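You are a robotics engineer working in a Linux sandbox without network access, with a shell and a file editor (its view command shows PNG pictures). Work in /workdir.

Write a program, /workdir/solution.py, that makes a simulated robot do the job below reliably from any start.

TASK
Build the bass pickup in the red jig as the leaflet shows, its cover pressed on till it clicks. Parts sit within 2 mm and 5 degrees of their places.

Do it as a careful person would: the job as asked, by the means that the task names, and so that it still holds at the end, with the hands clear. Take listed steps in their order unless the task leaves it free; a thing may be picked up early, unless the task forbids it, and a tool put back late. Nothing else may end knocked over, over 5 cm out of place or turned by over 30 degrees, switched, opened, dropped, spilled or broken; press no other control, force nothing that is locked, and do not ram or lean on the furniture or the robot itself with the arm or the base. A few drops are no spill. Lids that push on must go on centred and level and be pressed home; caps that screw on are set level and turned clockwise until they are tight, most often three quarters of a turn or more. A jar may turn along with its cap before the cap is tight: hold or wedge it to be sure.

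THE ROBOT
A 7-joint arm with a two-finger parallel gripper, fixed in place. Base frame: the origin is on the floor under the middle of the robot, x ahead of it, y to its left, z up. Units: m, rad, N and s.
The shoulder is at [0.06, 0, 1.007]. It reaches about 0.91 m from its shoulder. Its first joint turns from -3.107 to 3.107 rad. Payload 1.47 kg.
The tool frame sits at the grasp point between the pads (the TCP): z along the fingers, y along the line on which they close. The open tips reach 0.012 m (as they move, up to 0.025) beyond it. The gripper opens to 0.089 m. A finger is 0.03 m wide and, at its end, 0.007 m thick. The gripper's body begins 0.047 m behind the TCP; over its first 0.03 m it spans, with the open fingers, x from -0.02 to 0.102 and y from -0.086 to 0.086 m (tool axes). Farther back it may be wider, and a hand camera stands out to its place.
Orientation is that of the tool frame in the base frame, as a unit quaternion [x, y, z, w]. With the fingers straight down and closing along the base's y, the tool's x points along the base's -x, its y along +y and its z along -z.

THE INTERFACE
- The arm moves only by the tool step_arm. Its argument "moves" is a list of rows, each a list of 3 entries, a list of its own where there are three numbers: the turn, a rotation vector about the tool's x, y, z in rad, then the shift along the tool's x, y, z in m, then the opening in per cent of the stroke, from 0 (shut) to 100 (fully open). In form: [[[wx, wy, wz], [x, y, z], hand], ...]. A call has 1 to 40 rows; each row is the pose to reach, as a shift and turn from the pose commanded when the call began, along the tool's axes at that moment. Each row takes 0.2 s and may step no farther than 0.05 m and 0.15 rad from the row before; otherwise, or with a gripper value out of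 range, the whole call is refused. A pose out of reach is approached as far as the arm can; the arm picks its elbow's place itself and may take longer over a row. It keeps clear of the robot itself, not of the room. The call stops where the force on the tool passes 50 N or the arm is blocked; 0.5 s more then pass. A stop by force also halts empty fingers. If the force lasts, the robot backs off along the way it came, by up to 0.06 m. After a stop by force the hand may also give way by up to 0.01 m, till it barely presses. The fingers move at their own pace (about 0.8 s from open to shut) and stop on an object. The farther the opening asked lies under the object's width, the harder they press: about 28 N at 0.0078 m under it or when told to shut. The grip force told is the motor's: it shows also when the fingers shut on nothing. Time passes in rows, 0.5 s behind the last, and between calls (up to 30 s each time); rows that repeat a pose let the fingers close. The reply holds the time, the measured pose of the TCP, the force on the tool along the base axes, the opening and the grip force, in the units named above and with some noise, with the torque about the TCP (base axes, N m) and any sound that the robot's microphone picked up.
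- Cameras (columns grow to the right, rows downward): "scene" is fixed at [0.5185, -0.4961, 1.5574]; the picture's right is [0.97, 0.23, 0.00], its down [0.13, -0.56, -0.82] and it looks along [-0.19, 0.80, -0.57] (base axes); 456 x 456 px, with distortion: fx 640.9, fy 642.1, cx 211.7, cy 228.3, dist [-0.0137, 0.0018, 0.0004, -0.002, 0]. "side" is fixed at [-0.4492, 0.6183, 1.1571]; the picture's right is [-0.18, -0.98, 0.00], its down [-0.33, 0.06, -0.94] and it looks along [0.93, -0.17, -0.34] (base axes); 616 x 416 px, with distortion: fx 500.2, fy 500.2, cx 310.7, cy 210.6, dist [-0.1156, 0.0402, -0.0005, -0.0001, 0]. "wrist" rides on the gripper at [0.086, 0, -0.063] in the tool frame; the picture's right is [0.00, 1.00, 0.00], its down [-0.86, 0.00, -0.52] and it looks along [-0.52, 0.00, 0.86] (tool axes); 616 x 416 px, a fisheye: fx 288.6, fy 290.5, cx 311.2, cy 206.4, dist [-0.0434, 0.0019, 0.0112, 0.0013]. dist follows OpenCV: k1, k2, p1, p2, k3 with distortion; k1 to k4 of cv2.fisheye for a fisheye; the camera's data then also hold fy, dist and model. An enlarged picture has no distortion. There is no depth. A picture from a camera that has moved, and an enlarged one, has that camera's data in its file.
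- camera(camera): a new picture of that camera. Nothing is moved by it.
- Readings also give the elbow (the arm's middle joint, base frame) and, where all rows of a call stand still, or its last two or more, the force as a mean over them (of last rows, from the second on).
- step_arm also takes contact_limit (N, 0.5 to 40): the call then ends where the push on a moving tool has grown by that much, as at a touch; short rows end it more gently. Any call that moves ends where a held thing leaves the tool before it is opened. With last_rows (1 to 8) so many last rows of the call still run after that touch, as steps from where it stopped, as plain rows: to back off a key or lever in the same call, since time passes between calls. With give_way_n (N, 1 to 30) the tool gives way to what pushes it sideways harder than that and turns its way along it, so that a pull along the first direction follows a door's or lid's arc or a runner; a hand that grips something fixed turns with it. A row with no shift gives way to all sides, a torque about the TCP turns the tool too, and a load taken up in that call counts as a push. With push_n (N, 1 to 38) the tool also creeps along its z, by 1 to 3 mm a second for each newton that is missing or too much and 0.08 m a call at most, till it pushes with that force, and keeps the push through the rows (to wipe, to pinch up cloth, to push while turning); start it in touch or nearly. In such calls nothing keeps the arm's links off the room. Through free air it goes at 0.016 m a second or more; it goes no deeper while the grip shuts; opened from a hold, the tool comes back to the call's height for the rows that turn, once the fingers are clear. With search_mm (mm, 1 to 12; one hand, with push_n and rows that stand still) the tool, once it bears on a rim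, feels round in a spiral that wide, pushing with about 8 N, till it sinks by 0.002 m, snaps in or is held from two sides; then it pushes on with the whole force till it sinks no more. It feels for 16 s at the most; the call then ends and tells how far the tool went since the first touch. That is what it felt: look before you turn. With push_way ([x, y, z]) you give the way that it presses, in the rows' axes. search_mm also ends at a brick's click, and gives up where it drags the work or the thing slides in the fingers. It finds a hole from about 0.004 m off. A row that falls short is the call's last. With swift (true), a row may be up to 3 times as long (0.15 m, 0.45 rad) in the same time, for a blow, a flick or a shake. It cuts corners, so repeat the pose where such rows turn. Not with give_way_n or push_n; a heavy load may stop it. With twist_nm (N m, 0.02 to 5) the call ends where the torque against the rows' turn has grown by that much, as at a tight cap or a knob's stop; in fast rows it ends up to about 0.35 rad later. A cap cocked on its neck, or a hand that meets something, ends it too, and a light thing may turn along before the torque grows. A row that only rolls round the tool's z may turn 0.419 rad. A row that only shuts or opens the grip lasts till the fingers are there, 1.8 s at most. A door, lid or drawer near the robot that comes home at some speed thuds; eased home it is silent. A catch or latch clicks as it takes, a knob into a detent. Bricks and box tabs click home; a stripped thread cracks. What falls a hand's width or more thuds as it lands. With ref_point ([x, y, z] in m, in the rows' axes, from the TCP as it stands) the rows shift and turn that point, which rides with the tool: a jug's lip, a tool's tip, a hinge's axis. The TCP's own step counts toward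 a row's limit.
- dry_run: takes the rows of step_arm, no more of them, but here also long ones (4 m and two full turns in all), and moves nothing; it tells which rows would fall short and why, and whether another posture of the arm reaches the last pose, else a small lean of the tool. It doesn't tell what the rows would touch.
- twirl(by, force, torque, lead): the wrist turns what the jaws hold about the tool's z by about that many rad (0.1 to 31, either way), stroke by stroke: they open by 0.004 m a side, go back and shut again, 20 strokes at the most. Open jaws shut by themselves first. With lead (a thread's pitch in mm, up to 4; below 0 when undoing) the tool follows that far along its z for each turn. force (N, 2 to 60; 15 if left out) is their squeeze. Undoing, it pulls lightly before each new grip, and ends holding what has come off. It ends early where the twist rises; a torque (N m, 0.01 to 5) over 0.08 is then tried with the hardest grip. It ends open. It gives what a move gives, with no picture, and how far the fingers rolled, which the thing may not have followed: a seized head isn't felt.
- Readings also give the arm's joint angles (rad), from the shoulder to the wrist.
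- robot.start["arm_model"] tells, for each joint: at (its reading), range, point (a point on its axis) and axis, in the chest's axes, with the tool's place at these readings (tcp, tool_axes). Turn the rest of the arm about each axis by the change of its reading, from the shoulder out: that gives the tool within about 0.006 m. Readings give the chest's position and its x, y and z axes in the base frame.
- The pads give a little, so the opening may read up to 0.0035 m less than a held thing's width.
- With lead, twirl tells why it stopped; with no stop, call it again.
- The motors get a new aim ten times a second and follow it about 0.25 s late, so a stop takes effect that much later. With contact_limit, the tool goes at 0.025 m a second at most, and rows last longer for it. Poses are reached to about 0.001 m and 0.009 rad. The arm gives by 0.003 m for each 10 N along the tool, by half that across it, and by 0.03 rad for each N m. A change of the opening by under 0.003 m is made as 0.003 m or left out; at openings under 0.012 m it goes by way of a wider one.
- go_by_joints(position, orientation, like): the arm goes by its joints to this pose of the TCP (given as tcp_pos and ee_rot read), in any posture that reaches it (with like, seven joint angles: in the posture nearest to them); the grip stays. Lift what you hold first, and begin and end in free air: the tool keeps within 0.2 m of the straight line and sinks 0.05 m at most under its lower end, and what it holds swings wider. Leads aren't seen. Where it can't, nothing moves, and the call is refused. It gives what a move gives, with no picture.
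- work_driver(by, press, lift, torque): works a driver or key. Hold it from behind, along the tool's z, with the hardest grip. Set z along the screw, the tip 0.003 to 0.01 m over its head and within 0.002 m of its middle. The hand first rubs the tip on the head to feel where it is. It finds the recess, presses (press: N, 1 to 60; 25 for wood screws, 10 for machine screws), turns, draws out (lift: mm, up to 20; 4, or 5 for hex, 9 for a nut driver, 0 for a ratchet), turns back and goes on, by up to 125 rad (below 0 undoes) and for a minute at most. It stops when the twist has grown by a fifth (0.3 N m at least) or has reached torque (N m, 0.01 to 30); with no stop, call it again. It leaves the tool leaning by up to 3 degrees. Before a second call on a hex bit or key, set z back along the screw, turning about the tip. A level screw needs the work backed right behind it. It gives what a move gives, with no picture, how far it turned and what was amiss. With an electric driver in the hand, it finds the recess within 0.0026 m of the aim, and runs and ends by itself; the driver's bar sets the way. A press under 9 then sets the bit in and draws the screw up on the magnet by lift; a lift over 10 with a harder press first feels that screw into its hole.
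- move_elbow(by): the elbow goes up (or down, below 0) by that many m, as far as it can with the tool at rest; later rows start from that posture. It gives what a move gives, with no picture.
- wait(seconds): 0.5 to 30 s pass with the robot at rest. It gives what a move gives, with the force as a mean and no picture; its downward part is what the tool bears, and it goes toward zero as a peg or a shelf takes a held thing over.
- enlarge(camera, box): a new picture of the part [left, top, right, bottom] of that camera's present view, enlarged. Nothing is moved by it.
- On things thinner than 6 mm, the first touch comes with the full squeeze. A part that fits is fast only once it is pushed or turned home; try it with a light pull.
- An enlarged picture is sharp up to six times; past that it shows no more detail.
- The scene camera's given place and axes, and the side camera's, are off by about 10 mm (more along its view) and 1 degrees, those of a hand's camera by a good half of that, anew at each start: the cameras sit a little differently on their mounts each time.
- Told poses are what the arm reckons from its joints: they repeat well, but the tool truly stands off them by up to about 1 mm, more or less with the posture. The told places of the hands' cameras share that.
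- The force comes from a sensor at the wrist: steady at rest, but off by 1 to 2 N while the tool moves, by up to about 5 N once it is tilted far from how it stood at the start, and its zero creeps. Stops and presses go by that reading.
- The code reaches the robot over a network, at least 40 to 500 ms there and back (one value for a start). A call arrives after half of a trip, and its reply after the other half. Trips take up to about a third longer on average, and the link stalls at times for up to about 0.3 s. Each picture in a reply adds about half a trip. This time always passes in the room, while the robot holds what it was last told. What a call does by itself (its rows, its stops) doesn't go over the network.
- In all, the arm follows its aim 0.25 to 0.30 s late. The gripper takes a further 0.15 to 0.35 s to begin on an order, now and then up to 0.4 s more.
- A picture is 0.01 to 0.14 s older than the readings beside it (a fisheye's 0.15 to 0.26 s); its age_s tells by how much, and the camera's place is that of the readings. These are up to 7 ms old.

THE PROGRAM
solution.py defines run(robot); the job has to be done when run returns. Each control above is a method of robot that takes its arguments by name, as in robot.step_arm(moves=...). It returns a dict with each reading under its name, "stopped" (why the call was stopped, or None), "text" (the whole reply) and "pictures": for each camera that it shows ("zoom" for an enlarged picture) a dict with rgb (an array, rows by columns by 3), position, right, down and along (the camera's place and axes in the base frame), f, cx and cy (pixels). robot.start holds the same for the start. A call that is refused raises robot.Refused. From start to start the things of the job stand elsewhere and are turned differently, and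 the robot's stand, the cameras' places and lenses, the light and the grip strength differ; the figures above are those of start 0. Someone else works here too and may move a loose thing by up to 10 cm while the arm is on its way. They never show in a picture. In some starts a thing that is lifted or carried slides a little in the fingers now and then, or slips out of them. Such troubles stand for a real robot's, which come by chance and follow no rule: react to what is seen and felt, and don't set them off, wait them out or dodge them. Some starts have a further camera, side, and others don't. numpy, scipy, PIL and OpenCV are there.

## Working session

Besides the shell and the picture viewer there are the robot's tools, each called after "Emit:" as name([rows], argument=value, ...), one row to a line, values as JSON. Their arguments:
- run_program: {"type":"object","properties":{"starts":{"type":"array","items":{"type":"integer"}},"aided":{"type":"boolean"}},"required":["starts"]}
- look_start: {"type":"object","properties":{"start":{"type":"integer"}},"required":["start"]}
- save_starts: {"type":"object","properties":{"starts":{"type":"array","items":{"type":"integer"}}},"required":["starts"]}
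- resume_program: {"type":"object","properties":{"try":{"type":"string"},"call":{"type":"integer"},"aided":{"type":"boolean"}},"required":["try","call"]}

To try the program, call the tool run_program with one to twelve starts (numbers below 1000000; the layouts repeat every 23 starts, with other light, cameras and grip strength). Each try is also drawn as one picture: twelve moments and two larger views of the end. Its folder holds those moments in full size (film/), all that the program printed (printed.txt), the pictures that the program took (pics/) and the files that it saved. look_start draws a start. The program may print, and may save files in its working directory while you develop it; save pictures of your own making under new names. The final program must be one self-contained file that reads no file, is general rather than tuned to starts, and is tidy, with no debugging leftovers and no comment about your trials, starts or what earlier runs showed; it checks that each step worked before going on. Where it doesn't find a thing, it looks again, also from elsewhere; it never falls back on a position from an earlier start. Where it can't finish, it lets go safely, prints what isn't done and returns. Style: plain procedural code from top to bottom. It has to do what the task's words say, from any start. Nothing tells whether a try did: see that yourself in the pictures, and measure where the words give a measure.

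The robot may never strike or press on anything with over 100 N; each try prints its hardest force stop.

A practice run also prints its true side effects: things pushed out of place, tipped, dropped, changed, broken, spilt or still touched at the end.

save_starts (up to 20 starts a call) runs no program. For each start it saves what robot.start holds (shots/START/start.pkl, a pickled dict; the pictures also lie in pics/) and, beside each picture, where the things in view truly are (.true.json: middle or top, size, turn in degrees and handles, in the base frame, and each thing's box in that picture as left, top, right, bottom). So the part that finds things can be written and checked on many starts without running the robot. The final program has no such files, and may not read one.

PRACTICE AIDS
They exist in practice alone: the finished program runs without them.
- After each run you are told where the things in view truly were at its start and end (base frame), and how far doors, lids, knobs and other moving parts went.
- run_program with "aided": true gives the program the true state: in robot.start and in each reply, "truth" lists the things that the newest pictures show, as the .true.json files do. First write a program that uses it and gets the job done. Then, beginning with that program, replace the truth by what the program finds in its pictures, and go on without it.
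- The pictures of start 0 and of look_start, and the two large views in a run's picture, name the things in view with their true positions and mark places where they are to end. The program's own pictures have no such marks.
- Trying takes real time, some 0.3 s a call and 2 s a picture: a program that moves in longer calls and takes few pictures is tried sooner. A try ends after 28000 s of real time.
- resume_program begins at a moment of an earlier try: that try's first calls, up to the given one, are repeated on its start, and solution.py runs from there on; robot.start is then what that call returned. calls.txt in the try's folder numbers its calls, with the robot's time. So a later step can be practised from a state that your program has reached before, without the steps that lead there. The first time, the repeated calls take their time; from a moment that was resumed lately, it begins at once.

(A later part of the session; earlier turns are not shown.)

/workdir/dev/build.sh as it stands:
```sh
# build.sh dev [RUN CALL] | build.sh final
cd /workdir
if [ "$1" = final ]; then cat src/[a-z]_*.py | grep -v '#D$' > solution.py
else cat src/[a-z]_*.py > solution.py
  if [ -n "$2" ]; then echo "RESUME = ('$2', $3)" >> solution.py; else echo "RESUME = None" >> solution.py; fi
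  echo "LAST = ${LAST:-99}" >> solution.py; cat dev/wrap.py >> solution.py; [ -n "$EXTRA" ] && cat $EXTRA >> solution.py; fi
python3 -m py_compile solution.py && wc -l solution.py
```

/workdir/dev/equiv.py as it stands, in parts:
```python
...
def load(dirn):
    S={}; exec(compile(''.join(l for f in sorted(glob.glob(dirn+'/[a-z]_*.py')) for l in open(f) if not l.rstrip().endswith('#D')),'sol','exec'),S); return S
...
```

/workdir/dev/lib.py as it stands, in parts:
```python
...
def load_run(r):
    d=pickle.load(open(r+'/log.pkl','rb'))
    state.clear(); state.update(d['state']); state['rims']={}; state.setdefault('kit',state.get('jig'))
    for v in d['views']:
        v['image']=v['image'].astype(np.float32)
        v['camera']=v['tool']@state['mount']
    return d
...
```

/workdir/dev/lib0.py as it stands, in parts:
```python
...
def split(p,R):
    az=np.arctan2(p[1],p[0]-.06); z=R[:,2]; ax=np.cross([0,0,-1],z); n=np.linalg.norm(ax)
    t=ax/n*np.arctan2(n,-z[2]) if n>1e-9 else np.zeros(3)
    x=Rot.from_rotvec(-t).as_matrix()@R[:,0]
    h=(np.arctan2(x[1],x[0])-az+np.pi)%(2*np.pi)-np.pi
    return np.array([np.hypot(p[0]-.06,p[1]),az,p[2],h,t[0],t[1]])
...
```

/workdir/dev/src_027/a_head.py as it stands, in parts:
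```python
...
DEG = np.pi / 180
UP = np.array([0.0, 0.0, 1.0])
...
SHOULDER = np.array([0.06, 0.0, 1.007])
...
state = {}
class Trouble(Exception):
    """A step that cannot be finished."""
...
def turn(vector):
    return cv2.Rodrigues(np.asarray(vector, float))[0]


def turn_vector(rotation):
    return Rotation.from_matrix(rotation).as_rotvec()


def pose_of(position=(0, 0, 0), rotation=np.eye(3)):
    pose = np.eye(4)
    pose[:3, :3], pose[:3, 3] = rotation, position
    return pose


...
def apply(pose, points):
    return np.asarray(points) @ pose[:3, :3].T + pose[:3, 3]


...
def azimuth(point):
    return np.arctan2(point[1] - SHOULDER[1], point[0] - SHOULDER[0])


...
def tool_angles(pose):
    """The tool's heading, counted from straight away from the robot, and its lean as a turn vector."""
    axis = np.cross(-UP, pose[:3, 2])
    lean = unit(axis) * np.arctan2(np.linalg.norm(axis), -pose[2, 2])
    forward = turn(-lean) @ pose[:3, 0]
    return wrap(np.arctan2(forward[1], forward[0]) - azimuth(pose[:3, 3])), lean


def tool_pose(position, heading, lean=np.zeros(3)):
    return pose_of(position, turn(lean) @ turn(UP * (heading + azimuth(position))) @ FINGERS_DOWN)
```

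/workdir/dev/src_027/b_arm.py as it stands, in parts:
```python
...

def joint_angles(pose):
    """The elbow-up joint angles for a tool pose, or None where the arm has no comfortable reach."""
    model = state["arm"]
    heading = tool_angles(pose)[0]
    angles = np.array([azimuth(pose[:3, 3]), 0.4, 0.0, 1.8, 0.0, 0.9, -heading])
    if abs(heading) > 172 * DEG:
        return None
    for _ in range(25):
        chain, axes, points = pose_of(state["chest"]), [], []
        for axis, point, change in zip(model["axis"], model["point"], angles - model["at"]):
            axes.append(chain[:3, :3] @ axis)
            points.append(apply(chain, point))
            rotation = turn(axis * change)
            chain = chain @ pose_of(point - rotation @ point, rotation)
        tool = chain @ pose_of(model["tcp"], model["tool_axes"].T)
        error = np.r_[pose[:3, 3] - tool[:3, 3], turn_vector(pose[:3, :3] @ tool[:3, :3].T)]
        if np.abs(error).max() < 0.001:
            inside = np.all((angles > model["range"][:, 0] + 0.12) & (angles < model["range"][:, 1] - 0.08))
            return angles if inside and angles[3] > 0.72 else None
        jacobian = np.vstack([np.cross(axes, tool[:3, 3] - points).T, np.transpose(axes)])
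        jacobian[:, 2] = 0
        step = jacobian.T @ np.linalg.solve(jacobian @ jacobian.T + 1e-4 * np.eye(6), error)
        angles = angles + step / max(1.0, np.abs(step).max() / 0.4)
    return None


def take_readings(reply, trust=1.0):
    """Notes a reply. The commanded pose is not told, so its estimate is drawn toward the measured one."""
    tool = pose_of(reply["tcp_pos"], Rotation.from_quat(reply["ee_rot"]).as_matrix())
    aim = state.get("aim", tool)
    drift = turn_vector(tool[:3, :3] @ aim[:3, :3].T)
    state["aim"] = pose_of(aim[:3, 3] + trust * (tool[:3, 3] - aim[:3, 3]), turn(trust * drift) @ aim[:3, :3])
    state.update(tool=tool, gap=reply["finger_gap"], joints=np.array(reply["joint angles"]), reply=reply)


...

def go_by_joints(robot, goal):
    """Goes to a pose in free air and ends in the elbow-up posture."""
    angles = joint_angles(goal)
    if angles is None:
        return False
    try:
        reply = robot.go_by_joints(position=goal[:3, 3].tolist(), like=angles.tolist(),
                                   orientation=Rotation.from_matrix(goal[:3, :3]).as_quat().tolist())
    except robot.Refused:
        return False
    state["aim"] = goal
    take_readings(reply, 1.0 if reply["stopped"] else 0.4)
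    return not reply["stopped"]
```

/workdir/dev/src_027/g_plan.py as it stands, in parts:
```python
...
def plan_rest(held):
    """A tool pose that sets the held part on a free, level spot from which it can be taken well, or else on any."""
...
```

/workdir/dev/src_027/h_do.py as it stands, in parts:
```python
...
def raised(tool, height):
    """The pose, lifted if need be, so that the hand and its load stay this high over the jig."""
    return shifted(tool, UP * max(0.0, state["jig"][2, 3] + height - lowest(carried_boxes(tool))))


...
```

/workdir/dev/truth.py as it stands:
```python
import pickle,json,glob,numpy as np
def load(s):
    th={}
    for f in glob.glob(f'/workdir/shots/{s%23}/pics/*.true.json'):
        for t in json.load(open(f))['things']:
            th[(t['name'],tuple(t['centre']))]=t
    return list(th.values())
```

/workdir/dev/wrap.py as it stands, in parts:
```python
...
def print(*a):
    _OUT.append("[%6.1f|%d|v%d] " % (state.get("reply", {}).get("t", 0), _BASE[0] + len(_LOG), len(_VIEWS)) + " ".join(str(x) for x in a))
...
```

```bash
cd /workdir && cat dev/wrap.py; python3 - <<'E'
import pickle,numpy as np
np.set_printoptions(precision=3,suppress=True,linewidth=200)
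d=pickle.load(open('runs/027_start161/log.pkl','rb'))
L=d['log']
print(len(L))
for i in range(500,519):
    n,kw,r=L[i]
    print(i+1,n,{k:(len(v) if k=='moves' else v) for k,v in kw.items()} if n!='enlarge' else '', r.get('tcp_pos') if r else None, r.get('joint angles') if r else None, (r.get('text','').split('\n')[-1][:200] if r else None))
E
```

```text
# ---- development logging (not part of the final program)
import pickle as _pk, time as _tm, traceback as _tb
_LOG = []
_run = run
_take_view = take_view
_VIEWS = []
def take_view(robot, points):
    v = _take_view(robot, points)
    _VIEWS.append(dict(v, image=v["image"].astype(np.uint8), t=state["reply"].get("t"), call=len(_LOG), held=dict(state["held"]) if state.get("held") else None, built=list(state.get("built", [])),
                       things=[{k: x for k, x in t.items() if k != "views"} for t in state.get("things", [])]))
    return v
class _Proxy:
    def __init__(self, robot): self.r = robot; self.start = robot.start; self.Refused = robot.Refused
    def __getattr__(self, name):
        def call(**kw):
            reply = getattr(self.r, name)(**kw)
            _LOG.append((name, kw, {k: v for k, v in reply.items() if k != "pictures"}))
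            return reply
        return call
_OUT = []
def print(*a):
    _OUT.append("[%6.1f|%d|v%d] " % (state.get("reply", {}).get("t", 0), _BASE[0] + len(_LOG), len(_VIEWS)) + " ".join(str(x) for x in a))
_SNAPS = {}
_BASE = [0, -1]
def _light(x):
    return [{k: v for k, v in t.items() if k != "views"} for t in x]
def snapshot():
    import copy
    keep = {k: v for k, v in state.items() if k not in ("lens", "rims", "things")}
    keep["things"] = _light(state["things"])
    _SNAPS[_BASE[0] + len(_LOG)] = copy.deepcopy(keep)
    print("=== snapshot call" if len(state["built"]) != _BASE[1] else "--- again", _BASE[0] + len(_LOG), "built", len(state["built"])); _BASE[1] = len(state["built"])
def resume(robot):
    if RESUME:
        d = _pk.load(open("/workdir/runs/%s/log.pkl" % RESUME[0], "rb"))
        state.update(d["snaps"][RESUME[1]]); _BASE[0] = RESUME[1]; state.setdefault("doubt", False); state.setdefault("rolls", 0); state.setdefault("blanks", []); state.setdefault("fallen", None)
        for t in state["built"]:
            t.setdefault("seat", min(SEATS[t["kind"]], key=lambda s: np.linalg.norm(seat_pose(s)[:3, 3] - t["pose"][:3, 3])))
_begin = begin
if RESUME:
    find_jig = lambda robot: None
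    calibrate = lambda robot, jig: None
def begin(robot):
    if RESUME:
        d = _pk.load(open("/workdir/runs/%s/log.pkl" % RESUME[0], "rb"))
        state.clear(); state.update(rims={}, lens=dict(d["lens"], image=np.zeros((416, 616, 3))))
    else:
        _begin(robot)
def run(robot):
    np.set_printoptions(precision=4, suppress=True, linewidth=200)
    t0 = _tm.time()
    try:
        _run(_Proxy(robot))
    except Exception:
        print("CRASH", _tb.format_exc())
    keep = {k: v for k, v in state.items() if k not in ("views", "lens", "things", "detail")}
    keep["things"] = [{k: x for k, x in t.items() if k != "views"} for t in state.get("things", [])]
    _pk.dump({"snaps": _SNAPS, "lens": dict(state["lens"], image=None), "log": _LOG, "views": _VIEWS, "state": keep}, open("log.pkl", "wb"))
    print("real", round(_tm.time() - t0), "cpu", round(_tm.process_time()), "views", len(_VIEWS))
    open("dev.txt", "w").write("\n".join(_OUT) + "\n")
    import builtins
    builtins.print(_OUT[-2][-150:])
543
501 step_arm {'moves': 6} [0.2697, 0.4528, 0.8137] [0.087, 0.461, 0.93, 2.26, 0.23, 0.49, -1.553] chest axes: [[1.0, 0.0, 0.0], [0.0, 1.0, 0.0], [0.0, 0.0, 1.0]]
502 enlarge  None None 2.69 times; it has an f, cx and cy of its own
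503 step_arm {'moves': 14} [0.2477, 0.5256, 0.8342] [0.513, 0.613, 0.831, 1.827, -0.552, 0.944, -2.288] chest axes: [[1.0, 0.0, 0.0], [0.0, 1.0, 0.0], [0.0, 0.0, 1.0]]
504 enlarge  None None 2.54 times; it has an f, cx and cy of its own
505 step_arm {'moves': 2} [0.2469, 0.5247, 0.882] [0.475, 0.539, 0.89, 1.792, -0.48, 1.037, -2.328] chest axes: [[1.0, 0.0, 0.0], [0.0, 1.0, 0.0], [0.0, 0.0, 1.0]]
506 go_by_joints {'position': [0.30193294388635034, 0.5680560286381001, 0.9096330901930099], 'like': [1.1681506343514323, 0.5494107522838674, 0.0, 1.454498500749265, -6.0641803125524585e-05, 1.1378515901965875, -2.5000049711131918], 'orientation': [-0.2602557400360863, 0.9655397194203192, 0.0, 0.0]} [0.3019, 0.5684, 0.9092] [1.126, 0.557, 0.056, 1.443, -0.03, 1.148, -2.484] chest axes: [[1.0, 0.0, 0.0], [0.0, 1.0, 0.0], [0.0, 0.0, 1.0]]
507 step_arm {'moves': 21} [0.2179, 0.4978, 0.8249] [2.447, 0.778, -0.833, 2.492, 0.745, -0.513, 0.171] chest axes: [[1.0, 0.0, 0.0], [0.0, 1.0, 0.0], [0.0, 0.0, 1.0]]
508 step_arm {'moves': 5} [0.2093, 0.4916, 0.8] [2.375, 0.892, -0.677, 2.459, 0.869, -0.682, 0.433] chest axes: [[1.0, 0.0, 0.0], [0.0, 1.0, 0.0], [0.0, 0.0, 1.0]]
509 enlarge  None None 5.21 times; it has an f, cx and cy of its own
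510 step_arm {'moves': 12, 'contact_limit': 3} [0.2103, 0.4916, 0.7653] [2.313, 0.997, -0.607, 2.41, 0.857, -0.728, 0.503] chest axes: [[1.0, 0.0, 0.0], [0.0, 1.0, 0.0], [0.0, 0.0, 1.0]]
511 step_arm {'moves': 3} [0.2102, 0.4916, 0.7652] [2.313, 0.998, -0.606, 2.409, 0.859, -0.731, 0.504] chest axes: [[1.0, 0.0, 0.0], [0.0, 1.0, 0.0001], [0.0, -0.0001, 1.0]]
512 step_arm {'moves': 22} [0.2095, 0.5132, 0.8282] [1.03, 1.276, 1.152, 1.117, 1.702, -1.649, -3.053] chest axes: [[1.0, 0.0, 0.0], [0.0, 1.0, 0.0], [0.0, 0.0, 1.0]]
513 step_arm {'moves': 2} [0.2083, 0.5123, 0.8407] [1.03, 1.258, 1.161, 1.114, 1.714, -1.665, -3.061] chest axes: [[1.0, 0.0, 0.0], [0.0, 1.0, 0.0], [0.0, 0.0, 1.0]]
514 step_arm {'moves': 10} [0.2146, 0.5109, 0.8478] [0.995, 1.236, 1.175, 1.145, 1.724, -1.653, -3.054] chest axes: [[1.0, 0.0, 0.0], [0.0, 1.0, 0.0], [0.0, 0.0, 1.0]]
515 step_arm {'moves': 2} [0.2142, 0.5096, 0.8585] [0.99, 1.218, 1.183, 1.148, 1.735, -1.665, -3.06] chest axes: [[1.0, 0.0, 0.0], [0.0, 1.0, 0.0], [0.0, 0.0, 1.0]]
516 step_arm {'moves': 10} [0.2177, 0.5084, 0.862] [0.97, 1.208, 1.192, 1.161, 1.744, -1.658, -3.058] chest axes: [[1.0, 0.0, 0.0], [0.0, 1.0, 0.0], [0.0, 0.0, 1.0]]
517 step_arm {'moves': 1} [0.2169, 0.5072, 0.8721] [0.97, 1.192, 1.197, 1.157, 1.754, -1.672, -3.063] chest axes: [[1.0, 0.0, 0.0], [0.0, 1.0, 0.0], [0.0, 0.0, 1.0]]
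518 step_arm {'moves': 10} [0.2203, 0.5064, 0.8763] [0.949, 1.176, 1.203, 1.175, 1.766, -1.658, -3.056] chest axes: [[1.0, 0.0, 0.0], [0.0, 1.0, 0.0], [0.0, 0.0, 1.0]]
519 step_arm {'moves': 1} [0.2203, 0.5049, 0.8849] [0.946, 1.162, 1.208, 1.175, 1.773, -1.67, -3.061] chest axes: [[1.0, 0.0, 0.0], [0.0, 1.0, 0.0], [0.0, 0.0, 1.0]]
```

```bash
cd /workdir && grep -n -A30 "snapshot call 504" runs/027_start161/dev.txt | cut -c1-300 | head -50
```

```text
(no output)
```

```bash
cd /workdir && grep -n "|49[0-9]|\||50[0-9]|\||51[0-9]|" runs/027_start161/dev.txt | cut -c1-300 | head -50; tail -5 runs/027_start161/dev.txt | cut -c1-300; python3 - <<'E'
import pickle,numpy as np
np.set_printoptions(precision=3,suppress=True,linewidth=200)
d=pickle.load(open('runs/027_start161/log.pkl','rb'))
L=d['log']
print(L[511][2]['text'])
print(L[512][2]['text'])
print(sorted(d['snaps']))
E
```

```text
299:[1080.7|491|v160] pick pole [ 21.7 -13.    0.    0.    6.5   4. ] cost 21.8 floor 1.5 support 0.94 match 0.85 moved [0.  0.2 0.1] [ 0. -0. -0.]
300:[1086.1|493|v160]   closed: short -0.1 gap 21.9 of 21.7 force [0.4, 0.4, 0.2] 28.1
301:[1089.1|495|v161]   hold support 0.81 shift [0.1 0.3 0. ] [-0.  -0.1  0. ]
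302:[1094.2|497|v161] set down pole [ -19.8 -149.5  -15.2] up [-1. -0. -0.] dz 0.1 [0.3, 0.2, -0.2]
303:[1105.0|504|v164] inspected pole [ -19.5 -149.4  -15.3] up [-1.  0. -0.] merit 0.89 off [ 0.2 -0.2 -0.1]
304:[1105.0|504|v164] --- again 504 built 12
305:[1116.1|509|v165] pick pole None cost 10.0 floor 0.0 support 0.82 match 1.00 moved [0.3 0.4 0. ] [-0.   0.   0.2]
306:[1121.9|511|v165]   closed: short 0.2 gap 9.2 of 9.4 force [0.1, 0.3, 3.5] 28.3
307:[1127.4|512|v165] travel stopped chest axes: [[1.0, 0.0, 0.0], [0.0, 1.0, 0.0], [0.0, 0.0, 1.0]]
308:[1128.3|513|v165] Looking again, as the arm did not get where it should.
309:[1128.3|513|v165] --- again 513 built 12
310:[1130.7|514|v165] travel stopped chest axes: [[1.0, 0.0, 0.0], [0.0, 1.0, 0.0], [0.0, 0.0, 1.0]]
311:[1131.8|515|v165] Looking again, as the arm did not get where it should.
312:[1131.8|515|v165] --- again 515 built 12
313:[1133.4|516|v165] travel stopped chest axes: [[1.0, 0.0, 0.0], [0.0, 1.0, 0.0], [0.0, 0.0, 1.0]]
314:[1134.3|517|v165] Looking again, as the arm did not get where it should.
315:[1134.3|517|v165] --- again 517 built 12
316:[1135.9|518|v165] travel stopped chest axes: [[1.0, 0.0, 0.0], [0.0, 1.0, 0.0], [0.0, 0.0, 1.0]]
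317:[1136.9|519|v165] Looking again, as the arm did not get where it should.
318:[1136.9|519|v165] --- again 519 built 12
[1158.8|536|v165] travel stopped chest axes: [[1.0, 0.0, 0.0], [0.0, 1.0, 0.0], [0.0, 0.0, 1.0]]
[1159.8|537|v165] Looking again, as the arm did not get where it should.
[1159.8|537|v165] Stopped, as a pole could not be put in. Not done: pole, cover, pressing the cover on.
[1161.4|538|v165] travel stopped chest axes: [[1.0, 0.0, 0.0], [0.0, 1.0, 0.0], [0.0, 0.0, 1.0]]
[1175.9|543|v165] real 2488 cpu 188 views 165
t: 1127.4
tcp_pos: [0.2095, 0.5132, 0.8282]
ee_rot: [0.541, 0.812, 0.069, 0.209]
force: [-0.1, 0.2, -0.7]
moment: [0.0, -0.04, 0.02]
finger_gap: 0.0092
finger_force: 28.0
joint angles: [1.03, 1.276, 1.152, 1.117, 1.702, -1.649, -3.053]
elbow: [0.166, 0.2701, 1.072]
out of reach, approached as far as the arm can: row 16 (row 16: joint 6, 7 at its end (1 is at the shoulder); short by 0.002 m and 0.07 rad)
joints allow a turn about the tool's z of: [6.283, 0.0]
chest position: [-0.0, 0.0002, 1.0072]
chest axes: [[1.0, 0.0, 0.0], [0.0, 1.0, 0.0], [0.0, 0.0, 1.0]]
t: 1128.3
tcp_pos: [0.2083, 0.5123, 0.8407]
ee_rot: [0.541, 0.812, 0.069, 0.209]
force: [0.0, 0.2, -0.6]
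moment: [0.01, -0.02, 0.0]
finger_gap: 0.0092
finger_force: 28.4
joint angles: [1.03, 1.258, 1.161, 1.114, 1.714, -1.665, -3.061]
elbow: [0.1661, 0.269, 1.077]
out of reach, approached as far as the arm can: row 1 (row 1: joint 6, 7 at its end (1 is at the shoulder); short by 0.021 m and 0.0 rad)
joints allow a turn about the tool's z of: [6.283, 0.0]
chest position: [-0.0, 0.0002, 1.0072]
chest axes: [[1.0, 0.0, 0.0], [0.0, 1.0, 0.0], [0.0, 0.0, 1.0]]
[20, 44, 85, 102, 123, 129, 163, 179, 194, 211, 222, 228, 260, 272, 283, 294, 300, 322, 363, 376, 405, 420, 433, 435, 453, 504, 513, 515, 517, 519, 521, 523, 525, 527, 529, 531, 533, 535]
```

```bash
cd /workdir && cat > dev/stuck.py <<'E'

import builtins
def build(robot):
    aim = state["aim"]
    print("aim", aim[:3,3], tool_angles(aim), "joints", state["joints"])
    def attempt(goal, like=True, real=True):
        angles = joint_angles(goal)
        kw = dict(position=goal[:3, 3].tolist(), orientation=Rotation.from_matrix(goal[:3, :3]).as_quat().tolist())
        if like and angles is not None: kw["like"] = angles.tolist()
        try:
            reply = robot.go_by_joints(**kw)
        except robot.Refused as e:
            print("refused", goal[:3,3], angles, e); return False
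        state["aim"] = goal; take_readings(reply)
        print("went", goal[:3,3], angles, reply["text"]); return True
    tool = plan_rest(state["held"])
    print("rest", tool[:3,3], tool_angles(tool), joint_angles(tool))
    for goal in (raised(tool, 0.09), raised(tool, 0.2), tool_pose(aim[:3,3] + UP*0.1, 0), tool_pose(aim[:3,3] + UP*0.1, 2), tool_pose(aim[:3,3] + UP*0.25, 0)):
        if attempt(goal): break
    raise Trouble("test")
def clear_hand(robot): pass
E
EXTRA=dev/stuck.py bash dev/build.sh dev 027_start161 513
python3 - <<'E'
import pickle,numpy as np,glob
np.set_printoptions(precision=2,suppress=True,linewidth=200)
for r in sorted(glob.glob('runs/01[89]_*')+glob.glob('runs/02[037]_*')):
    try: d=pickle.load(open(r+'/log.pkl','rb'))
    except Exception as e: print(r,e); continue
    J=np.array([x[2]['joint angles'] for x in d['log'] if 'joint angles' in x[2]])
    oor=sum('out of reach' in x[2].get('text','') for x in d['log'])
    print(r,'min j6 %.2f'%J[:,5].min(),'n<0.3',(J[:,5]<0.3).sum(),'max|j3| %.2f |j5| %.2f |j7| %.2f'%tuple(np.abs(J[:,[2,4,6]]).max(0)),'oor',oor, 'gbj', sum(x[0]=='go_by_joints' for x in d['log']))
E
```

```text
1804 solution.py
runs/018_start100 min j6 0.18 n<0.3 4 max|j3| 1.06 |j5| 0.74 |j7| 2.63 oor 0 gbj 3
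runs/018_start102 min j6 -1.17 n<0.3 12 max|j3| 0.82 |j5| 0.81 |j7| 2.67 oor 0 gbj 3
runs/018_start103 min j6 -1.25 n<0.3 19 max|j3| 1.24 |j5| 2.17 |j7| 2.94 oor 0 gbj 5
runs/018_start110 min j6 -1.16 n<0.3 20 max|j3| 1.00 |j5| 0.83 |j7| 2.60 oor 2 gbj 8
runs/018_start92 min j6 0.33 n<0.3 0 max|j3| 1.03 |j5| 1.23 |j7| 2.53 oor 0 gbj 10
runs/018_start94 min j6 -1.24 n<0.3 15 max|j3| 1.48 |j5| 1.05 |j7| 2.86 oor 0 gbj 6
runs/018_start96 min j6 0.18 n<0.3 3 max|j3| 0.89 |j5| 1.10 |j7| 2.51 oor 0 gbj 2
runs/018_start99 min j6 -0.06 n<0.3 8 max|j3| 1.42 |j5| 2.21 |j7| 2.78 oor 0 gbj 2
runs/019_start116 min j6 0.47 n<0.3 0 max|j3| 0.96 |j5| 0.63 |j7| 2.52 oor 0 gbj 4
runs/019_start118 min j6 0.40 n<0.3 0 max|j3| 1.22 |j5| 0.73 |j7| 2.52 oor 0 gbj 3
runs/019_start120 min j6 0.40 n<0.3 0 max|j3| 0.74 |j5| 0.88 |j7| 2.71 oor 0 gbj 4
runs/019_start121 min j6 -0.55 n<0.3 15 max|j3| 1.39 |j5| 1.51 |j7| 2.72 oor 0 gbj 5
runs/019_start124 min j6 0.54 n<0.3 0 max|j3| 0.93 |j5| 0.82 |j7| 2.68 oor 0 gbj 5
runs/019_start126 min j6 -0.06 n<0.3 8 max|j3| 1.20 |j5| 1.21 |j7| 2.71 oor 0 gbj 6
runs/019_start127 min j6 -1.28 n<0.3 13 max|j3| 1.36 |j5| 1.26 |j7| 2.66 oor 0 gbj 6
runs/019_start135 min j6 -0.10 n<0.3 7 max|j3| 1.26 |j5| 1.26 |j7| 2.72 oor 0 gbj 6
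runs/020_start128 min j6 -1.30 n<0.3 18 max|j3| 1.75 |j5| 1.20 |j7| 2.73 oor 0 gbj 7
runs/020_start129 min j6 0.12 n<0.3 2 max|j3| 1.16 |j5| 1.04 |j7| 2.67 oor 0 gbj 13
runs/020_start130 min j6 0.42 n<0.3 0 max|j3| 0.76 |j5| 0.91 |j7| 2.73 oor 0 gbj 9
runs/020_start131 min j6 -1.04 n<0.3 38 max|j3| 1.28 |j5| 1.19 |j7| 2.76 oor 0 gbj 16
runs/020_start132 min j6 0.26 n<0.3 1 max|j3| 1.08 |j5| 0.83 |j7| 2.68 oor 0 gbj 7
runs/020_start134 min j6 0.42 n<0.3 0 max|j3| 0.62 |j5| 0.83 |j7| 2.58 oor 0 gbj 2
runs/020_start136 min j6 -1.06 n<0.3 4 max|j3| 0.82 |j5| 0.97 |j7| 2.68 oor 0 gbj 8
runs/020_start137 min j6 0.21 n<0.3 2 max|j3| 0.97 |j5| 0.89 |j7| 2.67 oor 0 gbj 14
runs/023_start139 min j6 -1.32 n<0.3 8 max|j3| 1.31 |j5| 2.20 |j7| 3.06 oor 0 gbj 9
runs/023_start142 min j6 -1.31 n<0.3 8 max|j3| 1.31 |j5| 1.16 |j7| 2.60 oor 0 gbj 8
runs/023_start145 min j6 -0.10 n<0.3 9 max|j3| 1.35 |j5| 0.89 |j7| 2.66 oor 0 gbj 3
runs/023_start148 min j6 -0.10 n<0.3 9 max|j3| 1.13 |j5| 2.21 |j7| 2.95 oor 0 gbj 7
runs/023_start151 min j6 -1.30 n<0.3 15 max|j3| 1.20 |j5| 2.19 |j7| 2.83 oor 0 gbj 6
runs/023_start154 min j6 0.22 n<0.3 2 max|j3| 0.93 |j5| 1.72 |j7| 2.86 oor 0 gbj 6
runs/023_start157 min j6 0.41 n<0.3 0 max|j3| 0.97 |j5| 0.82 |j7| 2.66 oor 0 gbj 5
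runs/023_start160 min j6 -0.17 n<0.3 4 max|j3| 1.36 |j5| 2.19 |j7| 2.98 oor 0 gbj 3
runs/027_start161 min j6 -1.67 n<0.3 40 max|j3| 1.28 |j5| 2.25 |j7| 3.07 oor 19 gbj 10
runs/027_start163 min j6 -0.10 n<0.3 9 max|j3| 0.96 |j5| 2.20 |j7| 2.94 oor 0 gbj 11
runs/027_start166 min j6 -0.66 n<0.3 7 max|j3| 1.25 |j5| 1.12 |j7| 2.73 oor 0 gbj 13
runs/027_start169 min j6 0.13 n<0.3 4 max|j3| 1.20 |j5| 0.72 |j7| 2.74 oor 0 gbj 3
runs/027_start172 min j6 -1.30 n<0.3 19 max|j3| 1.36 |j5| 2.21 |j7| 2.98 oor 0 gbj 24
runs/027_start175 min j6 0.18 n<0.3 1 max|j3| 0.92 |j5| 0.82 |j7| 2.68 oor 0 gbj 5
runs/027_start178 min j6 -0.11 n<0.3 4 max|j3| 1.10 |j5| 0.98 |j7| 2.68 oor 0 gbj 5
runs/027_start181 min j6 -0.52 n<0.3 14 max|j3| 1.26 |j5| 1.45 |j7| 2.70 oor 0 gbj 9
```

Emit:
resume_program(try="027_start161", call=513)

```text
start 161: the program ran to its end; ended at 1130 s after 5 calls; force stops 0; side effects: pk pole is still touched; picture: runs/028_start161/film.png
truly, at the start (base frame, m): brass baseplate middle [0.159, 0.668, 0.763], turned -45.0 degrees; bar magnet middle [0.19, 0.753, 0.754], turned 44.0 degrees; wooden spacer middle [0.324, 0.443, 0.743], turned -52.0 degrees; wound coil middle [0.511, 0.284, 0.746], turned -17.0 degrees; wooden spacer middle [0.359, 0.717, 0.751], turned -96.0 degrees; wound coil middle [0.528, 0.449, 0.754], turned -136.0 degrees; steel pole piece middle [0.356, 0.481, 0.759], turned -17.0 degrees; steel pole piece middle [0.425, 0.525, 0.759], turned -106.0 degrees; steel pole piece middle [0.453, 0.461, 0.759], turned 20.0 degrees; steel pole piece middle [0.559, 0.37, 0.751], turned 176.0 degrees; steel pole piece middle [0.472, 0.508, 0.759], turned 160.0 degrees; steel pole piece middle [0.55, 0.566, 0.751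], turned -148.0 degrees; steel pole piece middle [0.441, 0.324, 0.751], turned -13.0 degrees; steel pole piece middle [0.367, 0.334, 0.751], turned -84.0 degrees; white pickup cover middle [0.277, 0.786, 0.759], turned -45.0 degrees; red pickup jig middle [0.343, 0.598, 0.755], turned -45.0 degrees
truly, at the end (base frame, m): brass baseplate middle [0.343, 0.597, 0.768], turned -45.0 degrees; bar magnet middle [0.343, 0.597, 0.765], turned 135.0 degrees; wooden spacer middle [0.329, 0.584, 0.765], turned -45.0 degrees; wound coil middle [0.351, 0.606, 0.775], turned -45.0 degrees; wooden spacer middle [0.357, 0.611, 0.765], turned -45.0 degrees; wound coil middle [0.335, 0.589, 0.775], turned -45.0 degrees; steel pole piece middle [0.403, 0.543, 0.753], turned -51.0 degrees; steel pole piece middle [0.329, 0.596, 0.773], turned -105.0 degrees; steel pole piece middle [0.345, 0.612, 0.773], turned 1.0 degrees; steel pole piece middle [0.371, 0.586, 0.773], turned 156.0 degrees; steel pole piece middle [0.222, 0.502, 0.819], turned -168.0 degrees; steel pole piece middle [0.331, 0.626, 0.773], turned -92.0 degrees; steel pole piece middle [0.315, 0.609, 0.773], turned -62.0 degrees; steel pole piece middle [0.358, 0.599, 0.773], turned -126.0 degrees; white pickup cover middle [0.277, 0.786, 0.759], turned -45.0 degrees; red pickup jig middle [0.343, 0.598, 0.755], turned -45.0 degrees
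[1128.3|513|v0] Stopped, as test. Not done: pole, cover, pressing the cover on.
```

```bash
cd /workdir && cat runs/028_start161/dev.txt | cut -c1-500
```

```text
[1128.3|513|v0] aim [0.2083 0.5123 0.8407] (np.float64(0.6771362314186011), array([-0.1179, -0.4278,  0.    ])) joints [ 1.03   1.258  1.161  1.114  1.714 -1.665 -3.061]
[1128.3|513|v0] rest [0.2102 0.5198 0.7703] (np.float64(1.0138541951728248), array([-0.3567, -0.3259,  0.    ])) [ 1.4325  0.7273  0.      1.5862 -0.3971  1.1806 -0.6525]
[1128.3|513|v0] refused [0.2102 0.5198 0.8795] [ 1.4429  0.5663  0.      1.5225 -0.3686  1.3923 -0.7317] it found no way there; nothing moved
[1128.3|513|v0] refused [0.2102 0.5198 0.9895] [ 1.4544  0.4954  0.      1.3214 -0.36    1.6505 -0.8185] it found no way there; nothing moved
[1128.3|513|v0] refused [0.2083 0.5123 0.9407] [ 1.2889  0.2319  0.      1.8291 -0.0001  1.0807 -0.0001] it found no way there; nothing moved
[1128.3|513|v0] refused [0.2083 0.5123 0.9407] [ 1.289   0.2321  0.      1.8289 -0.0001  1.0808 -2.    ] it found no way there; nothing moved
[1128.3|513|v0] refused [0.2083 0.5123 1.0907] [ 1.2889  0.2014  0.      1.4388 -0.0001  1.5016 -0.0001] it found no way there; nothing moved
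[1128.3|513|v0] Stopped, as test. Not done: pole, cover, pressing the cover on.
[1128.3|513|v0] real 12 cpu 2 views 0
```

```bash
cd /workdir && cat > dev/k11.py <<'E'
from lib import *
np.set_printoptions(precision=2,suppress=True,linewidth=200)
for r in sys.argv[1:]:
    d=load_run('runs/'+r)
    L=d['log']; print(r)
    last=-5
    for i,(n,kw,x) in enumerate(L):
        if 'joint angles' not in x: continue
        J=np.array(x['joint angles'])
        if J[5]<0.3 or abs(J[4])>1.6:
            tool=pose_of(x['tcp_pos'],Rotation.from_quat(x['ee_rot']).as_matrix())
            h,l=tool_angles(tool)
            if i-last>3 or '-a' in r: print('  ',i+1,n,J,'r %.2f z %.2f h %.0f lean %.0f'%(np.linalg.norm((tool[:3,3]-SHOULDER)[:2]),tool[2,3],h/DEG,np.linalg.norm(l)/DEG),'mine',joint_angles(tool)); last=i
E
python3 dev/k11.py 018_start99 018_start103 019_start126 019_start135 023_start148 027_start163 027_start181 018_start110 023_start139
```

```text
018_start99
   66 step_arm [ 0.53  0.52 -0.21  2.05 -0.95  0.12  1.3 ] r 0.61 z 0.80 h -22 lean 32 mine [ 0.34  0.51  0.    2.02 -1.14  0.2   1.43]
   70 step_arm [-1.43  0.59  0.77  2.38 -1.07 -0.06  0.13] r 0.50 z 0.78 h 30 lean 32 mine [-0.36  0.32  0.    2.31  1.54  0.25 -1.97]
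   74 step_arm [-1.66  0.58  1.01  2.43 -1.01  0.1   0.04] r 0.49 z 0.80 h 31 lean 29 mine [-0.38  0.23  0.    2.39  1.27  0.25 -1.73]
   245 step_arm [ 0.07  0.3  -0.23  2.44  2.16  0.83 -2.7 ] r 0.51 z 0.81 h 31 lean 60 mine [-0.16  0.29  0.    2.43  2.15  0.78 -2.74]
018_start103
   204 step_arm [ 1.05  0.56 -0.01  1.92  0.01  0.17 -0.01] r 0.65 z 0.82 h -0 lean 28 mine [ 1.04  0.56  0.    1.92  0.01  0.17 -0.  ]
   210 step_arm [ 1.39  0.81 -0.38  1.75 -0.07 -0.03  0.5 ] r 0.72 z 0.80 h -15 lean 40 mine [ 1.    0.77  0.    1.62 -1.17  0.15  1.33]
   216 step_arm [ 0.94  0.58  0.68  2.5   0.5  -0.64 -0.63] r 0.52 z 0.78 h 0 lean 41 mine [ 1.48  0.47  0.    2.54 -0.01 -0.57  0.01]
   221 step_arm [ 1.89  0.11 -0.23  2.6   0.9  -0.08 -0.73] r 0.46 z 0.82 h -0 lean 28 mine [ 1.49  0.08  0.    2.68 -0.01 -0.11  0.01]
   227 step_arm [ 1.29  0.67  0.2   2.61  0.02 -1.17 -0.14] r 0.51 z 0.80 h 1 lean 60 mine [ 1.48  0.66  0.    2.61 -0.02 -1.17 -0.  ]
   253 step_arm [ 0.58  0.7   0.24  1.79 -0.88  0.15  0.78] r 0.68 z 0.80 h -4 lean 32 mine [ 0.82  0.67  0.    1.85 -0.35  0.06  0.39]
   259 step_arm [ 0.46  0.62  0.73  2.39 -0.67 -0.16 -0.27] r 0.52 z 0.78 h 31 lean 36 mine [ 1.42  0.37  0.    2.24  1.67  0.31 -2.12]
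   264 step_arm [-0.05  0.48  1.21  2.53 -0.54  0.13 -0.39] r 0.47 z 0.82 h 34 lean 28 mine [ 1.36  0.13  0.    2.46  1.1   0.3  -1.62]
   270 step_arm [ 0.82  0.37  0.4   2.38  2.13  0.68 -2.83] r 0.51 z 0.80 h 32 lean 60 mine [ 1.22  0.33  0.    2.4   2.15  0.79 -2.75]
   281 step_arm [ 1.73  0.11 -0.21  2.47 -1.01  0.3   1.55] r 0.47 z 0.83 h -34 lean 28 mine [ 1.52  0.11  0.    2.46 -1.05  0.32  1.57]
019_start126
   244 step_arm [ 1.01  0.59  0.02  1.91 -0.04  0.15  0.03] r 0.66 z 0.81 h 0 lean 28 mine [ 1.04  0.59  0.    1.91  0.01  0.15 -0.02]
   250 step_arm [ 1.31  0.79 -0.33  1.73 -0.34 -0.01  0.71] r 0.72 z 0.81 h -15 lean 39 mine [ 1.    0.77  0.    1.63 -1.12  0.15  1.28]
   292 step_arm [ 0.63  0.69  0.18  1.8  -0.75  0.15  0.68] r 0.68 z 0.80 h -5 lean 31 mine [ 0.83  0.67  0.    1.84 -0.33  0.09  0.37]
   298 step_arm [ 1.2   0.24  0.2   2.31 -1.11  0.25  1.36] r 0.53 z 0.83 h -21 lean 29 mine [ 1.4   0.24  0.    2.32 -1.04  0.21  1.31]
019_start135
   144 step_arm [ 0.77  0.54  0.76  2.37 -0.18 -0.06 -0.58] r 0.54 z 0.79 h 29 lean 32 mine [ 1.66  0.38  0.    2.22  1.4   0.24 -1.81]
   148 step_arm [ 0.6   0.5   0.88  2.43 -0.21 -0.03 -0.59] r 0.52 z 0.80 h 30 lean 32 mine [ 1.63  0.3   0.    2.29  1.36  0.26 -1.8 ]
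   191 step_arm [ 1.02  0.09  0.5   2.51  1.03  0.28 -1.59] r 0.46 z 0.82 h 35 lean 28 mine [ 1.52  0.08  0.    2.5   1.09  0.31 -1.63]
   356 step_arm [ 1.76  0.07 -0.12  2.52 -1.09  0.29  1.62] r 0.45 z 0.83 h -34 lean 28 mine [ 1.64  0.06  0.    2.52 -1.1   0.3   1.62]
023_start148
   338 step_arm [ 1.81  0.87 -0.67  1.81 -0.2  -0.04  0.92] r 0.70 z 0.81 h -25 lean 44 mine [ 1.21  0.73  0.    1.66 -1.47  0.3   1.78]
   342 step_arm [ 0.82  0.45  0.68  2.33 -0.08  0.13 -0.62] r 0.53 z 0.79 h 30 lean 24 mine [ 1.59  0.35  0.    2.26  0.89  0.26 -1.35]
   346 step_arm [ 0.7   0.38  0.78  2.37 -0.07  0.17 -0.63] r 0.51 z 0.81 h 31 lean 23 mine [ 1.56  0.27  0.    2.32  0.8   0.28 -1.28]
   355 step_arm [ 1.03  0.35  0.31  2.41  2.19  0.74 -2.85] r 0.51 z 0.80 h 30 lean 62 mine [ 1.35  0.33  0.    2.43  2.2   0.82 -2.79]
   366 step_arm [ 1.92  0.13 -0.28  2.48 -1.07  0.27  1.6 ] r 0.47 z 0.82 h -34 lean 28 mine [ 1.64  0.13  0.    2.47 -1.12  0.3   1.63]
027_start163
   426 step_arm [ 0.99  0.45 -0.59  2.12 -0.09  0.15  0.46] r 0.61 z 0.85 h -15 lean 31 mine [ 0.38  0.38  0.    2.06 -0.82  0.26  1.  ]
   430 step_arm [ 0.9   0.69 -0.5   2.06 -0.   -0.03  0.6 ] r 0.62 z 0.77 h -23 lean 33 mine [ 0.34  0.62  0.    1.92 -1.26  0.2   1.56]
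   434 step_arm [ 0.12  0.58  0.79  2.38  0.26 -0.1  -1.01] r 0.53 z 0.77 h 30 lean 32 mine [ 0.97  0.41  0.    2.21  1.52  0.26 -1.96]
   438 step_arm [ 0.02  0.17  0.87  2.49  0.84  0.21 -1.43] r 0.47 z 0.83 h 34 lean 28 mine [ 0.89  0.12  0.    2.46  1.07  0.3  -1.59]
   444 step_arm [ 0.41  0.37  0.34  2.38  2.16  0.72 -2.84] r 0.52 z 0.80 h 31 lean 62 mine [ 0.74  0.35  0.    2.4   2.18  0.81 -2.77]
027_start181
   130 step_arm [ 0.7   0.56  0.78  2.35 -0.43 -0.03 -0.38] r 0.54 z 0.79 h 29 lean 32 mine [ 1.65  0.37  0.    2.22  1.38  0.25 -1.79]
   134 step_arm [ 0.54  0.54  0.89  2.44 -0.46 -0.06 -0.4 ] r 0.52 z 0.80 h 30 lean 34 mine [ 1.62  0.29  0.    2.3   1.46  0.28 -1.9 ]
   432 step_arm [ 0.13  1.2   1.12  2.56 -0.15 -0.48 -1.31] r 0.52 z 0.80 h 31 lean 62 mine [ 1.36  0.34  0.    2.4   2.18  0.81 -2.77]
   443 step_arm [ 0.29  0.3   1.16  2.52  0.33  0.13 -1.05] r 0.48 z 0.83 h 35 lean 28 mine [ 1.5   0.13  0.    2.44  1.04  0.31 -1.57]
   475 step_arm [ 0.65  0.21  0.85  2.48  0.79  0.18 -1.4 ] r 0.48 z 0.82 h 34 lean 28 mine [ 1.5   0.15  0.    2.43  1.08  0.31 -1.61]
   479 step_arm [ 0.07  1.36  1.26  2.56  0.25 -0.49 -1.75] r 0.52 z 0.80 h 31 lean 62 mine [ 1.36  0.34  0.    2.41  2.18  0.82 -2.78]
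   490 step_arm [ 0.9   0.15  0.6   2.46  0.9   0.25 -1.47] r 0.48 z 0.83 h 34 lean 28 mine [ 1.5   0.13  0.    2.44  1.05  0.32 -1.57]
018_start110
   239 step_arm [ 0.96  0.14  0.07  2.57 -0.1  -0.06  0.07] r 0.49 z 0.83 h 1 lean 28 mine [ 1.08  0.14  0.    2.57  0.14 -0.06 -0.13]
   243 step_arm [ 1.03  0.64  0.04  2.54  0.01 -1.08 -0.03] r 0.53 z 0.81 h 0 lean 60 mine [ 1.07  0.64  0.    2.54  0.   -1.08 -0.  ]
   275 step_arm [ 0.87  0.65  0.23  2.54  0.08 -1.08 -0.15] r 0.53 z 0.81 h -1 lean 60 mine [ 1.08  0.63  0.    2.54  0.02 -1.08  0.  ]
   286 step_arm [ 1.34  0.13 -0.21  2.55  0.46 -0.03 -0.37] r 0.49 z 0.83 h 0 lean 28 mine [ 1.07  0.13  0.    2.57  0.08 -0.04 -0.07]
   302 step_arm [ 0.93  0.56 -0.08  2.02 -0.59  0.02  0.68] r 0.63 z 0.80 h -8 lean 32 mine [ 0.85  0.57  0.    1.99 -0.79  0.05  0.83]
   306 step_arm [ 1.14  0.39 -0.2   2.35 -0.69 -0.2   0.62] r 0.55 z 0.80 h 0 lean 32 mine [ 1.07  0.38  0.    2.4   0.   -0.2  -0.  ]
   310 step_arm [ 1.27  0.32 -0.34  2.45 -0.67 -0.25  0.61] r 0.52 z 0.81 h 0 lean 33 mine [ 1.07  0.3   0.    2.5   0.   -0.24 -0.  ]
   319 step_arm [ 1.12  0.64 -0.06  2.54 -0.02 -1.08  0.04] r 0.53 z 0.81 h 0 lean 60 mine [ 1.06  0.64  0.    2.54 -0.01 -1.08 -0.  ]
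   345 step_arm [ 1.24  0.65 -0.21  2.53 -0.09 -1.09  0.14] r 0.53 z 0.81 h 2 lean 60 mine [ 1.04  0.64  0.    2.54 -0.04 -1.08 -0.01]
   373 step_arm [ 1.06  0.65  0.13  2.52  0.26 -1.09 -0.07] r 0.53 z 0.81 h -7 lean 60 mine [ 1.18  0.64  0.    2.53  0.23 -1.07  0.01]
   384 step_arm [ 1.47  0.14 -0.31  2.54  0.57 -0.02 -0.47] r 0.49 z 0.83 h 0 lean 28 mine [ 1.06  0.12  0.    2.57  0.03 -0.04 -0.03]
023_start139
   163 step_arm [ 2.43  0.87 -0.58  2.4   0.9  -0.74  0.34] r 0.52 z 0.80 h -31 lean 62 mine [ 1.64  0.37  0.    2.37 -2.19  0.82  2.78]
   174 step_arm [ 2.25  0.23 -0.84  2.43 -0.63  0.21  1.25] r 0.50 z 0.83 h -34 lean 28 mine [ 1.4   0.16  0.    2.38 -0.98  0.33  1.5 ]
   299 step_arm [ 1.37  0.07  0.07  2.68 -0.24 -0.1   0.19] r 0.46 z 0.83 h 0 lean 28 mine [ 1.56  0.07  0.    2.68  0.31 -0.1  -0.25]
   402 step_arm [ 2.22  0.92 -0.77  2.58 -0.12 -1.26  0.64] r 0.51 z 0.80 h 0 lean 62 mine [ 1.49  0.7   0.    2.59 -0.   -1.23 -0.  ]
   452 step_arm [ 2.29  0.31 -0.74  2.4  -2.12  0.5   2.53] r 0.51 z 0.82 h -16 lean 57 mine [ 1.56  0.22  0.    2.43 -2.12  0.66  2.4 ]
   456 step_arm [ 2.25  0.53 -0.58  2.38 -2.19  0.68  3.06] r 0.50 z 0.77 h -31 lean 62 mine [ 1.66  0.43  0.    2.42 -2.22  0.89  2.88]
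```

```bash
cd /workdir && python3 - <<'E'
import re
p='src/b_arm.py'
s=open(p).read()
old=s[s.index('def joint_angles(pose):'):s.index('def take_readings')]
new='''def tool_at(angles):
    """The tool pose at these joint angles, and how each joint moves and turns it."""
    model, chain, axes, points = state["arm"], pose_of(state["chest"]), [], []
    for axis, point, change in zip(model["axis"], model["point"], angles - model["at"]):
        axes.append(chain[:3, :3] @ axis)
        points.append(apply(chain, point))
        rotation = turn(axis * change)
        chain = chain @ pose_of(point - rotation @ point, rotation)
    tool = chain @ pose_of(model["tcp"], model["tool_axes"].T)
    return tool, np.vstack([np.cross(axes, tool[:3, 3] - points).T, np.transpose(axes)])


def joint_angles(pose):
    """The elbow-up joint angles for a tool pose, or None where the arm has no comfortable reach."""
    heading, (low, high) = tool_angles(pose)[0], state["arm"]["range"].T
    angles = np.array([azimuth(pose[:3, 3]), 0.4, 0.0, 1.8, 0.0, 0.9, -heading])
    if abs(heading) > 172 * DEG:
        return None
    for _ in range(25):
        tool, jacobian = tool_at(angles)
        error = np.r_[pose[:3, 3] - tool[:3, 3], turn_vector(pose[:3, :3] @ tool[:3, :3].T)]
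        if np.abs(error).max() < 0.001:
            return angles if np.all((angles > low + 0.12) & (angles < high - 0.08)) and angles[3] > 0.72 else None
        jacobian[:, 2] = 0
        step = jacobian.T @ np.linalg.solve(jacobian @ jacobian.T + 1e-4 * np.eye(6), error)
        angles = angles + step / max(1.0, np.abs(step).max() / 0.4)
    return None


'''
s=s.replace(old,new)
old=s[s.index('def go_by_joints(robot, goal):'):]
new='''def go_by_joints(robot, goal):
    """Goes to a pose in free air and ends in the elbow-up posture. Where the joints must turn far, it goes in stages."""
    start, first, last = state["tool"][:3, 3], state["joints"], joint_angles(goal)
    if last is None:
        return False
    stages = int(np.abs(last - first)[:6].max() / 1.2) + 1
    for t in np.arange(1, stages + 1) / stages:
        angles = first + t * (last - first)
        pose = goal if t == 1 else raised(pose_of(start + t * (goal[:3, 3] - start), tool_at(angles)[0][:3, :3]), 0.12)
        try:
            reply = robot.go_by_joints(position=pose[:3, 3].tolist(), like=angles.tolist(),
                                       orientation=Rotation.from_matrix(pose[:3, :3]).as_quat().tolist())
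        except robot.Refused:
            print("refused stage", t, angles)  #D
            continue
        state["aim"] = pose
        take_readings(reply, 1.0 if reply["stopped"] else 0.4)
        print("  by joints", round(t, 2), angles.round(2), state["joints"], reply["stopped"])  #D
        if reply["stopped"] or t == 1:
            return not reply["stopped"]
    return False

'''
s=s.replace(old,new)
open(p,'w').write(s)
E
grep -n "go_by_joints\|straighten_arm" src/*.py; cat src/e_jig.py | sed -n 95,168p
```

```text
src/b_arm.py:86:def go_by_joints(robot, goal):
src/b_arm.py:96:            reply = robot.go_by_joints(position=pose[:3, 3].tolist(), like=angles.tolist(),
src/e_jig.py:30:        if go_by_joints(robot, looking_pose(point, 0.37, heading * DEG, 31 * DEG)):
src/e_jig.py:75:    go_by_joints(robot, shifted(tool, UP * 0.11))
src/h_do.py:34:        if not (go_by_joints(robot, raised(goal, 0.09)) and move(robot, goal, rest=2)):
src/h_do.py:40:def straighten_arm(robot, point):
src/h_do.py:46:        go_by_joints(robot, tool_pose(between, np.clip(tool_angles(high)[0], -2.5, 2.5)))
src/h_do.py:107:                straighten_arm(robot, point)
src/h_do.py:209:    straighten_arm(robot, centre_of(thing))
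    pixels, across, _, weight = find_edges(view, apply(seen, points), directions @ seen[:3, :3].T, 1.5)
    weight *= np.select([points[:, 2] > 2 * MM, np.abs(points[:, 2] + 2 * MM) < 1.5 * MM], [1.0, 0.5], 0.0)
    return {"view": view, "points": points, "pixels": pixels, "across": across * weight[:, None], "place": seen[:3, 3]}


def fit_mount(sightings, jig):
    """The camera's mount and the jig's pose on which all sightings agree; the jig's height stays as given."""
    def unpack(x):
        return pose_of(CAMERA_PLACE + x[:3], turn(x[3:6]) @ CAMERA_AXES), level_pose((x[6], x[7], jig[2, 3]), x[8])

    def misfits(x):
        mount, pose = unpack(x)
        pixels = [project(dict(one["view"], camera=one["view"]["tool"] @ mount), apply(pose, one["points"]))
                  for one in sightings]
        return np.concatenate([np.sum((there - one["pixels"]) * one["across"], 1) for there, one in zip(pixels, sightings)])

    result = least_squares(misfits, np.r_[np.zeros(6), jig[:2, 3], yaw_of(jig)], loss="soft_l1", f_scale=0.7, x_scale=0.001)
    if np.median(np.abs(result.fun)) > 1.5:
        raise Trouble("the views of the jig do not agree")
    return unpack(result.x)


def calibrate(robot, jig):
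    """Finds the jig exactly and how the hand's camera sits on its mount, from views round the jig and a touch on it."""
    corners = MM * np.array([(a * 90, b * 60, 0) for a, b in CORNERS])
    sightings = []
    for heading, distance, aside in ((150, 0.26, 0.09), (90, 0.17, 0), (30, 0.24, -0.09), (-30, 0.17, 0),
                                     (-90, 0.26, 0.09), (-90, 0.26, -0.09), (-150, 0.17, 0)):
        pose = looking_pose(jig[:3, 3], distance, heading * DEG) @ pose_of((0, aside, 0))
        if joint_angles(pose) is not None and move(robot, pose, rest=2):
            sightings.append(sight_jig(take_view(robot, apply(jig, corners)), jig))
    sightings = [one for one in sightings if one]
    if len(sightings) < 3:
        raise Trouble("the jig was not seen clearly")
    jig[:3, 3] = np.mean([one["place"] for one in sightings], axis=0)
    jig[2, 3] = feel_jig_top(robot, jig)
    state["mount"], jig = fit_mount(sightings, jig)
    state["jig"] = jig if jig[:2, 1] @ (jig[:2, 3] - SHOULDER[:2]) > 0 else jig @ level_pose(0, np.pi)
    state["kit"] = state["jig"]
    measure_wood([one["view"] for one in sightings])


def track_jig(views, screens):
    """Follows the jig, which slides on the board when it is pushed, and all that is in it. Returns its pose as seen."""
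    jig, screens = state["jig"], screens + thing_boxes(state["built"])
    seen, support = fit_shape("jig", jig, views, (3, 3, 0.4, 0.2, 0.2, 2), screens=screens)
    for x, y, yaw in [(0, 0, 0)] + [(5 * a, 5 * b, 2 * c) for a, b in CORNERS for c in (-1, 1)]:
        if support < 0.7:
            start = jig @ level_pose(MM * np.array([x, y, 0]), yaw * DEG)
            fit = fit_shape("jig", start, views, (6, 6, 0.4, 0.2, 0.2, 4), (5, 4, 3, 2, 1.2, 0.7, 0.4), screens)
            seen, support = max((seen, support), fit, key=lambda fit: fit[1])
    print("  jig support %.2f" % support, (apply(inverse(jig), seen[:3, 3]) / MM).round(1), "%.1f" % (wrap(yaw_of(seen) - yaw_of(jig)) / DEG))  #D
    if support < 0.5:
        return None
    place_jig(level_pose(np.r_[seen[:2, 3], jig[2, 3]], yaw_of(seen)))
    return seen


def place_jig(jig):
    change = jig @ inverse(state["jig"])
    state.update(jig=jig, built=[dict(thing, pose=change @ thing["pose"]) for thing in state["built"]])


def begin(robot):
    model = robot.start["arm_model"]
    state.clear()
    state.update(arm={key: np.array(value) for key, value in model.items()}, chest=robot.start["chest position"],
                 mount=pose_of(CAMERA_PLACE, CAMERA_AXES), lens=make_view(robot.start["pictures"]["wrist"]),
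                 opening=STROKE, rims={}, built=[], things=[], leaflet=[], blanks=[], held=None, fallen=None,
                 stale=1, doubt=False, rolls=0)
    state["arm"]["axis"] = unit(state["arm"]["axis"])
    take_readings(robot.start)
```

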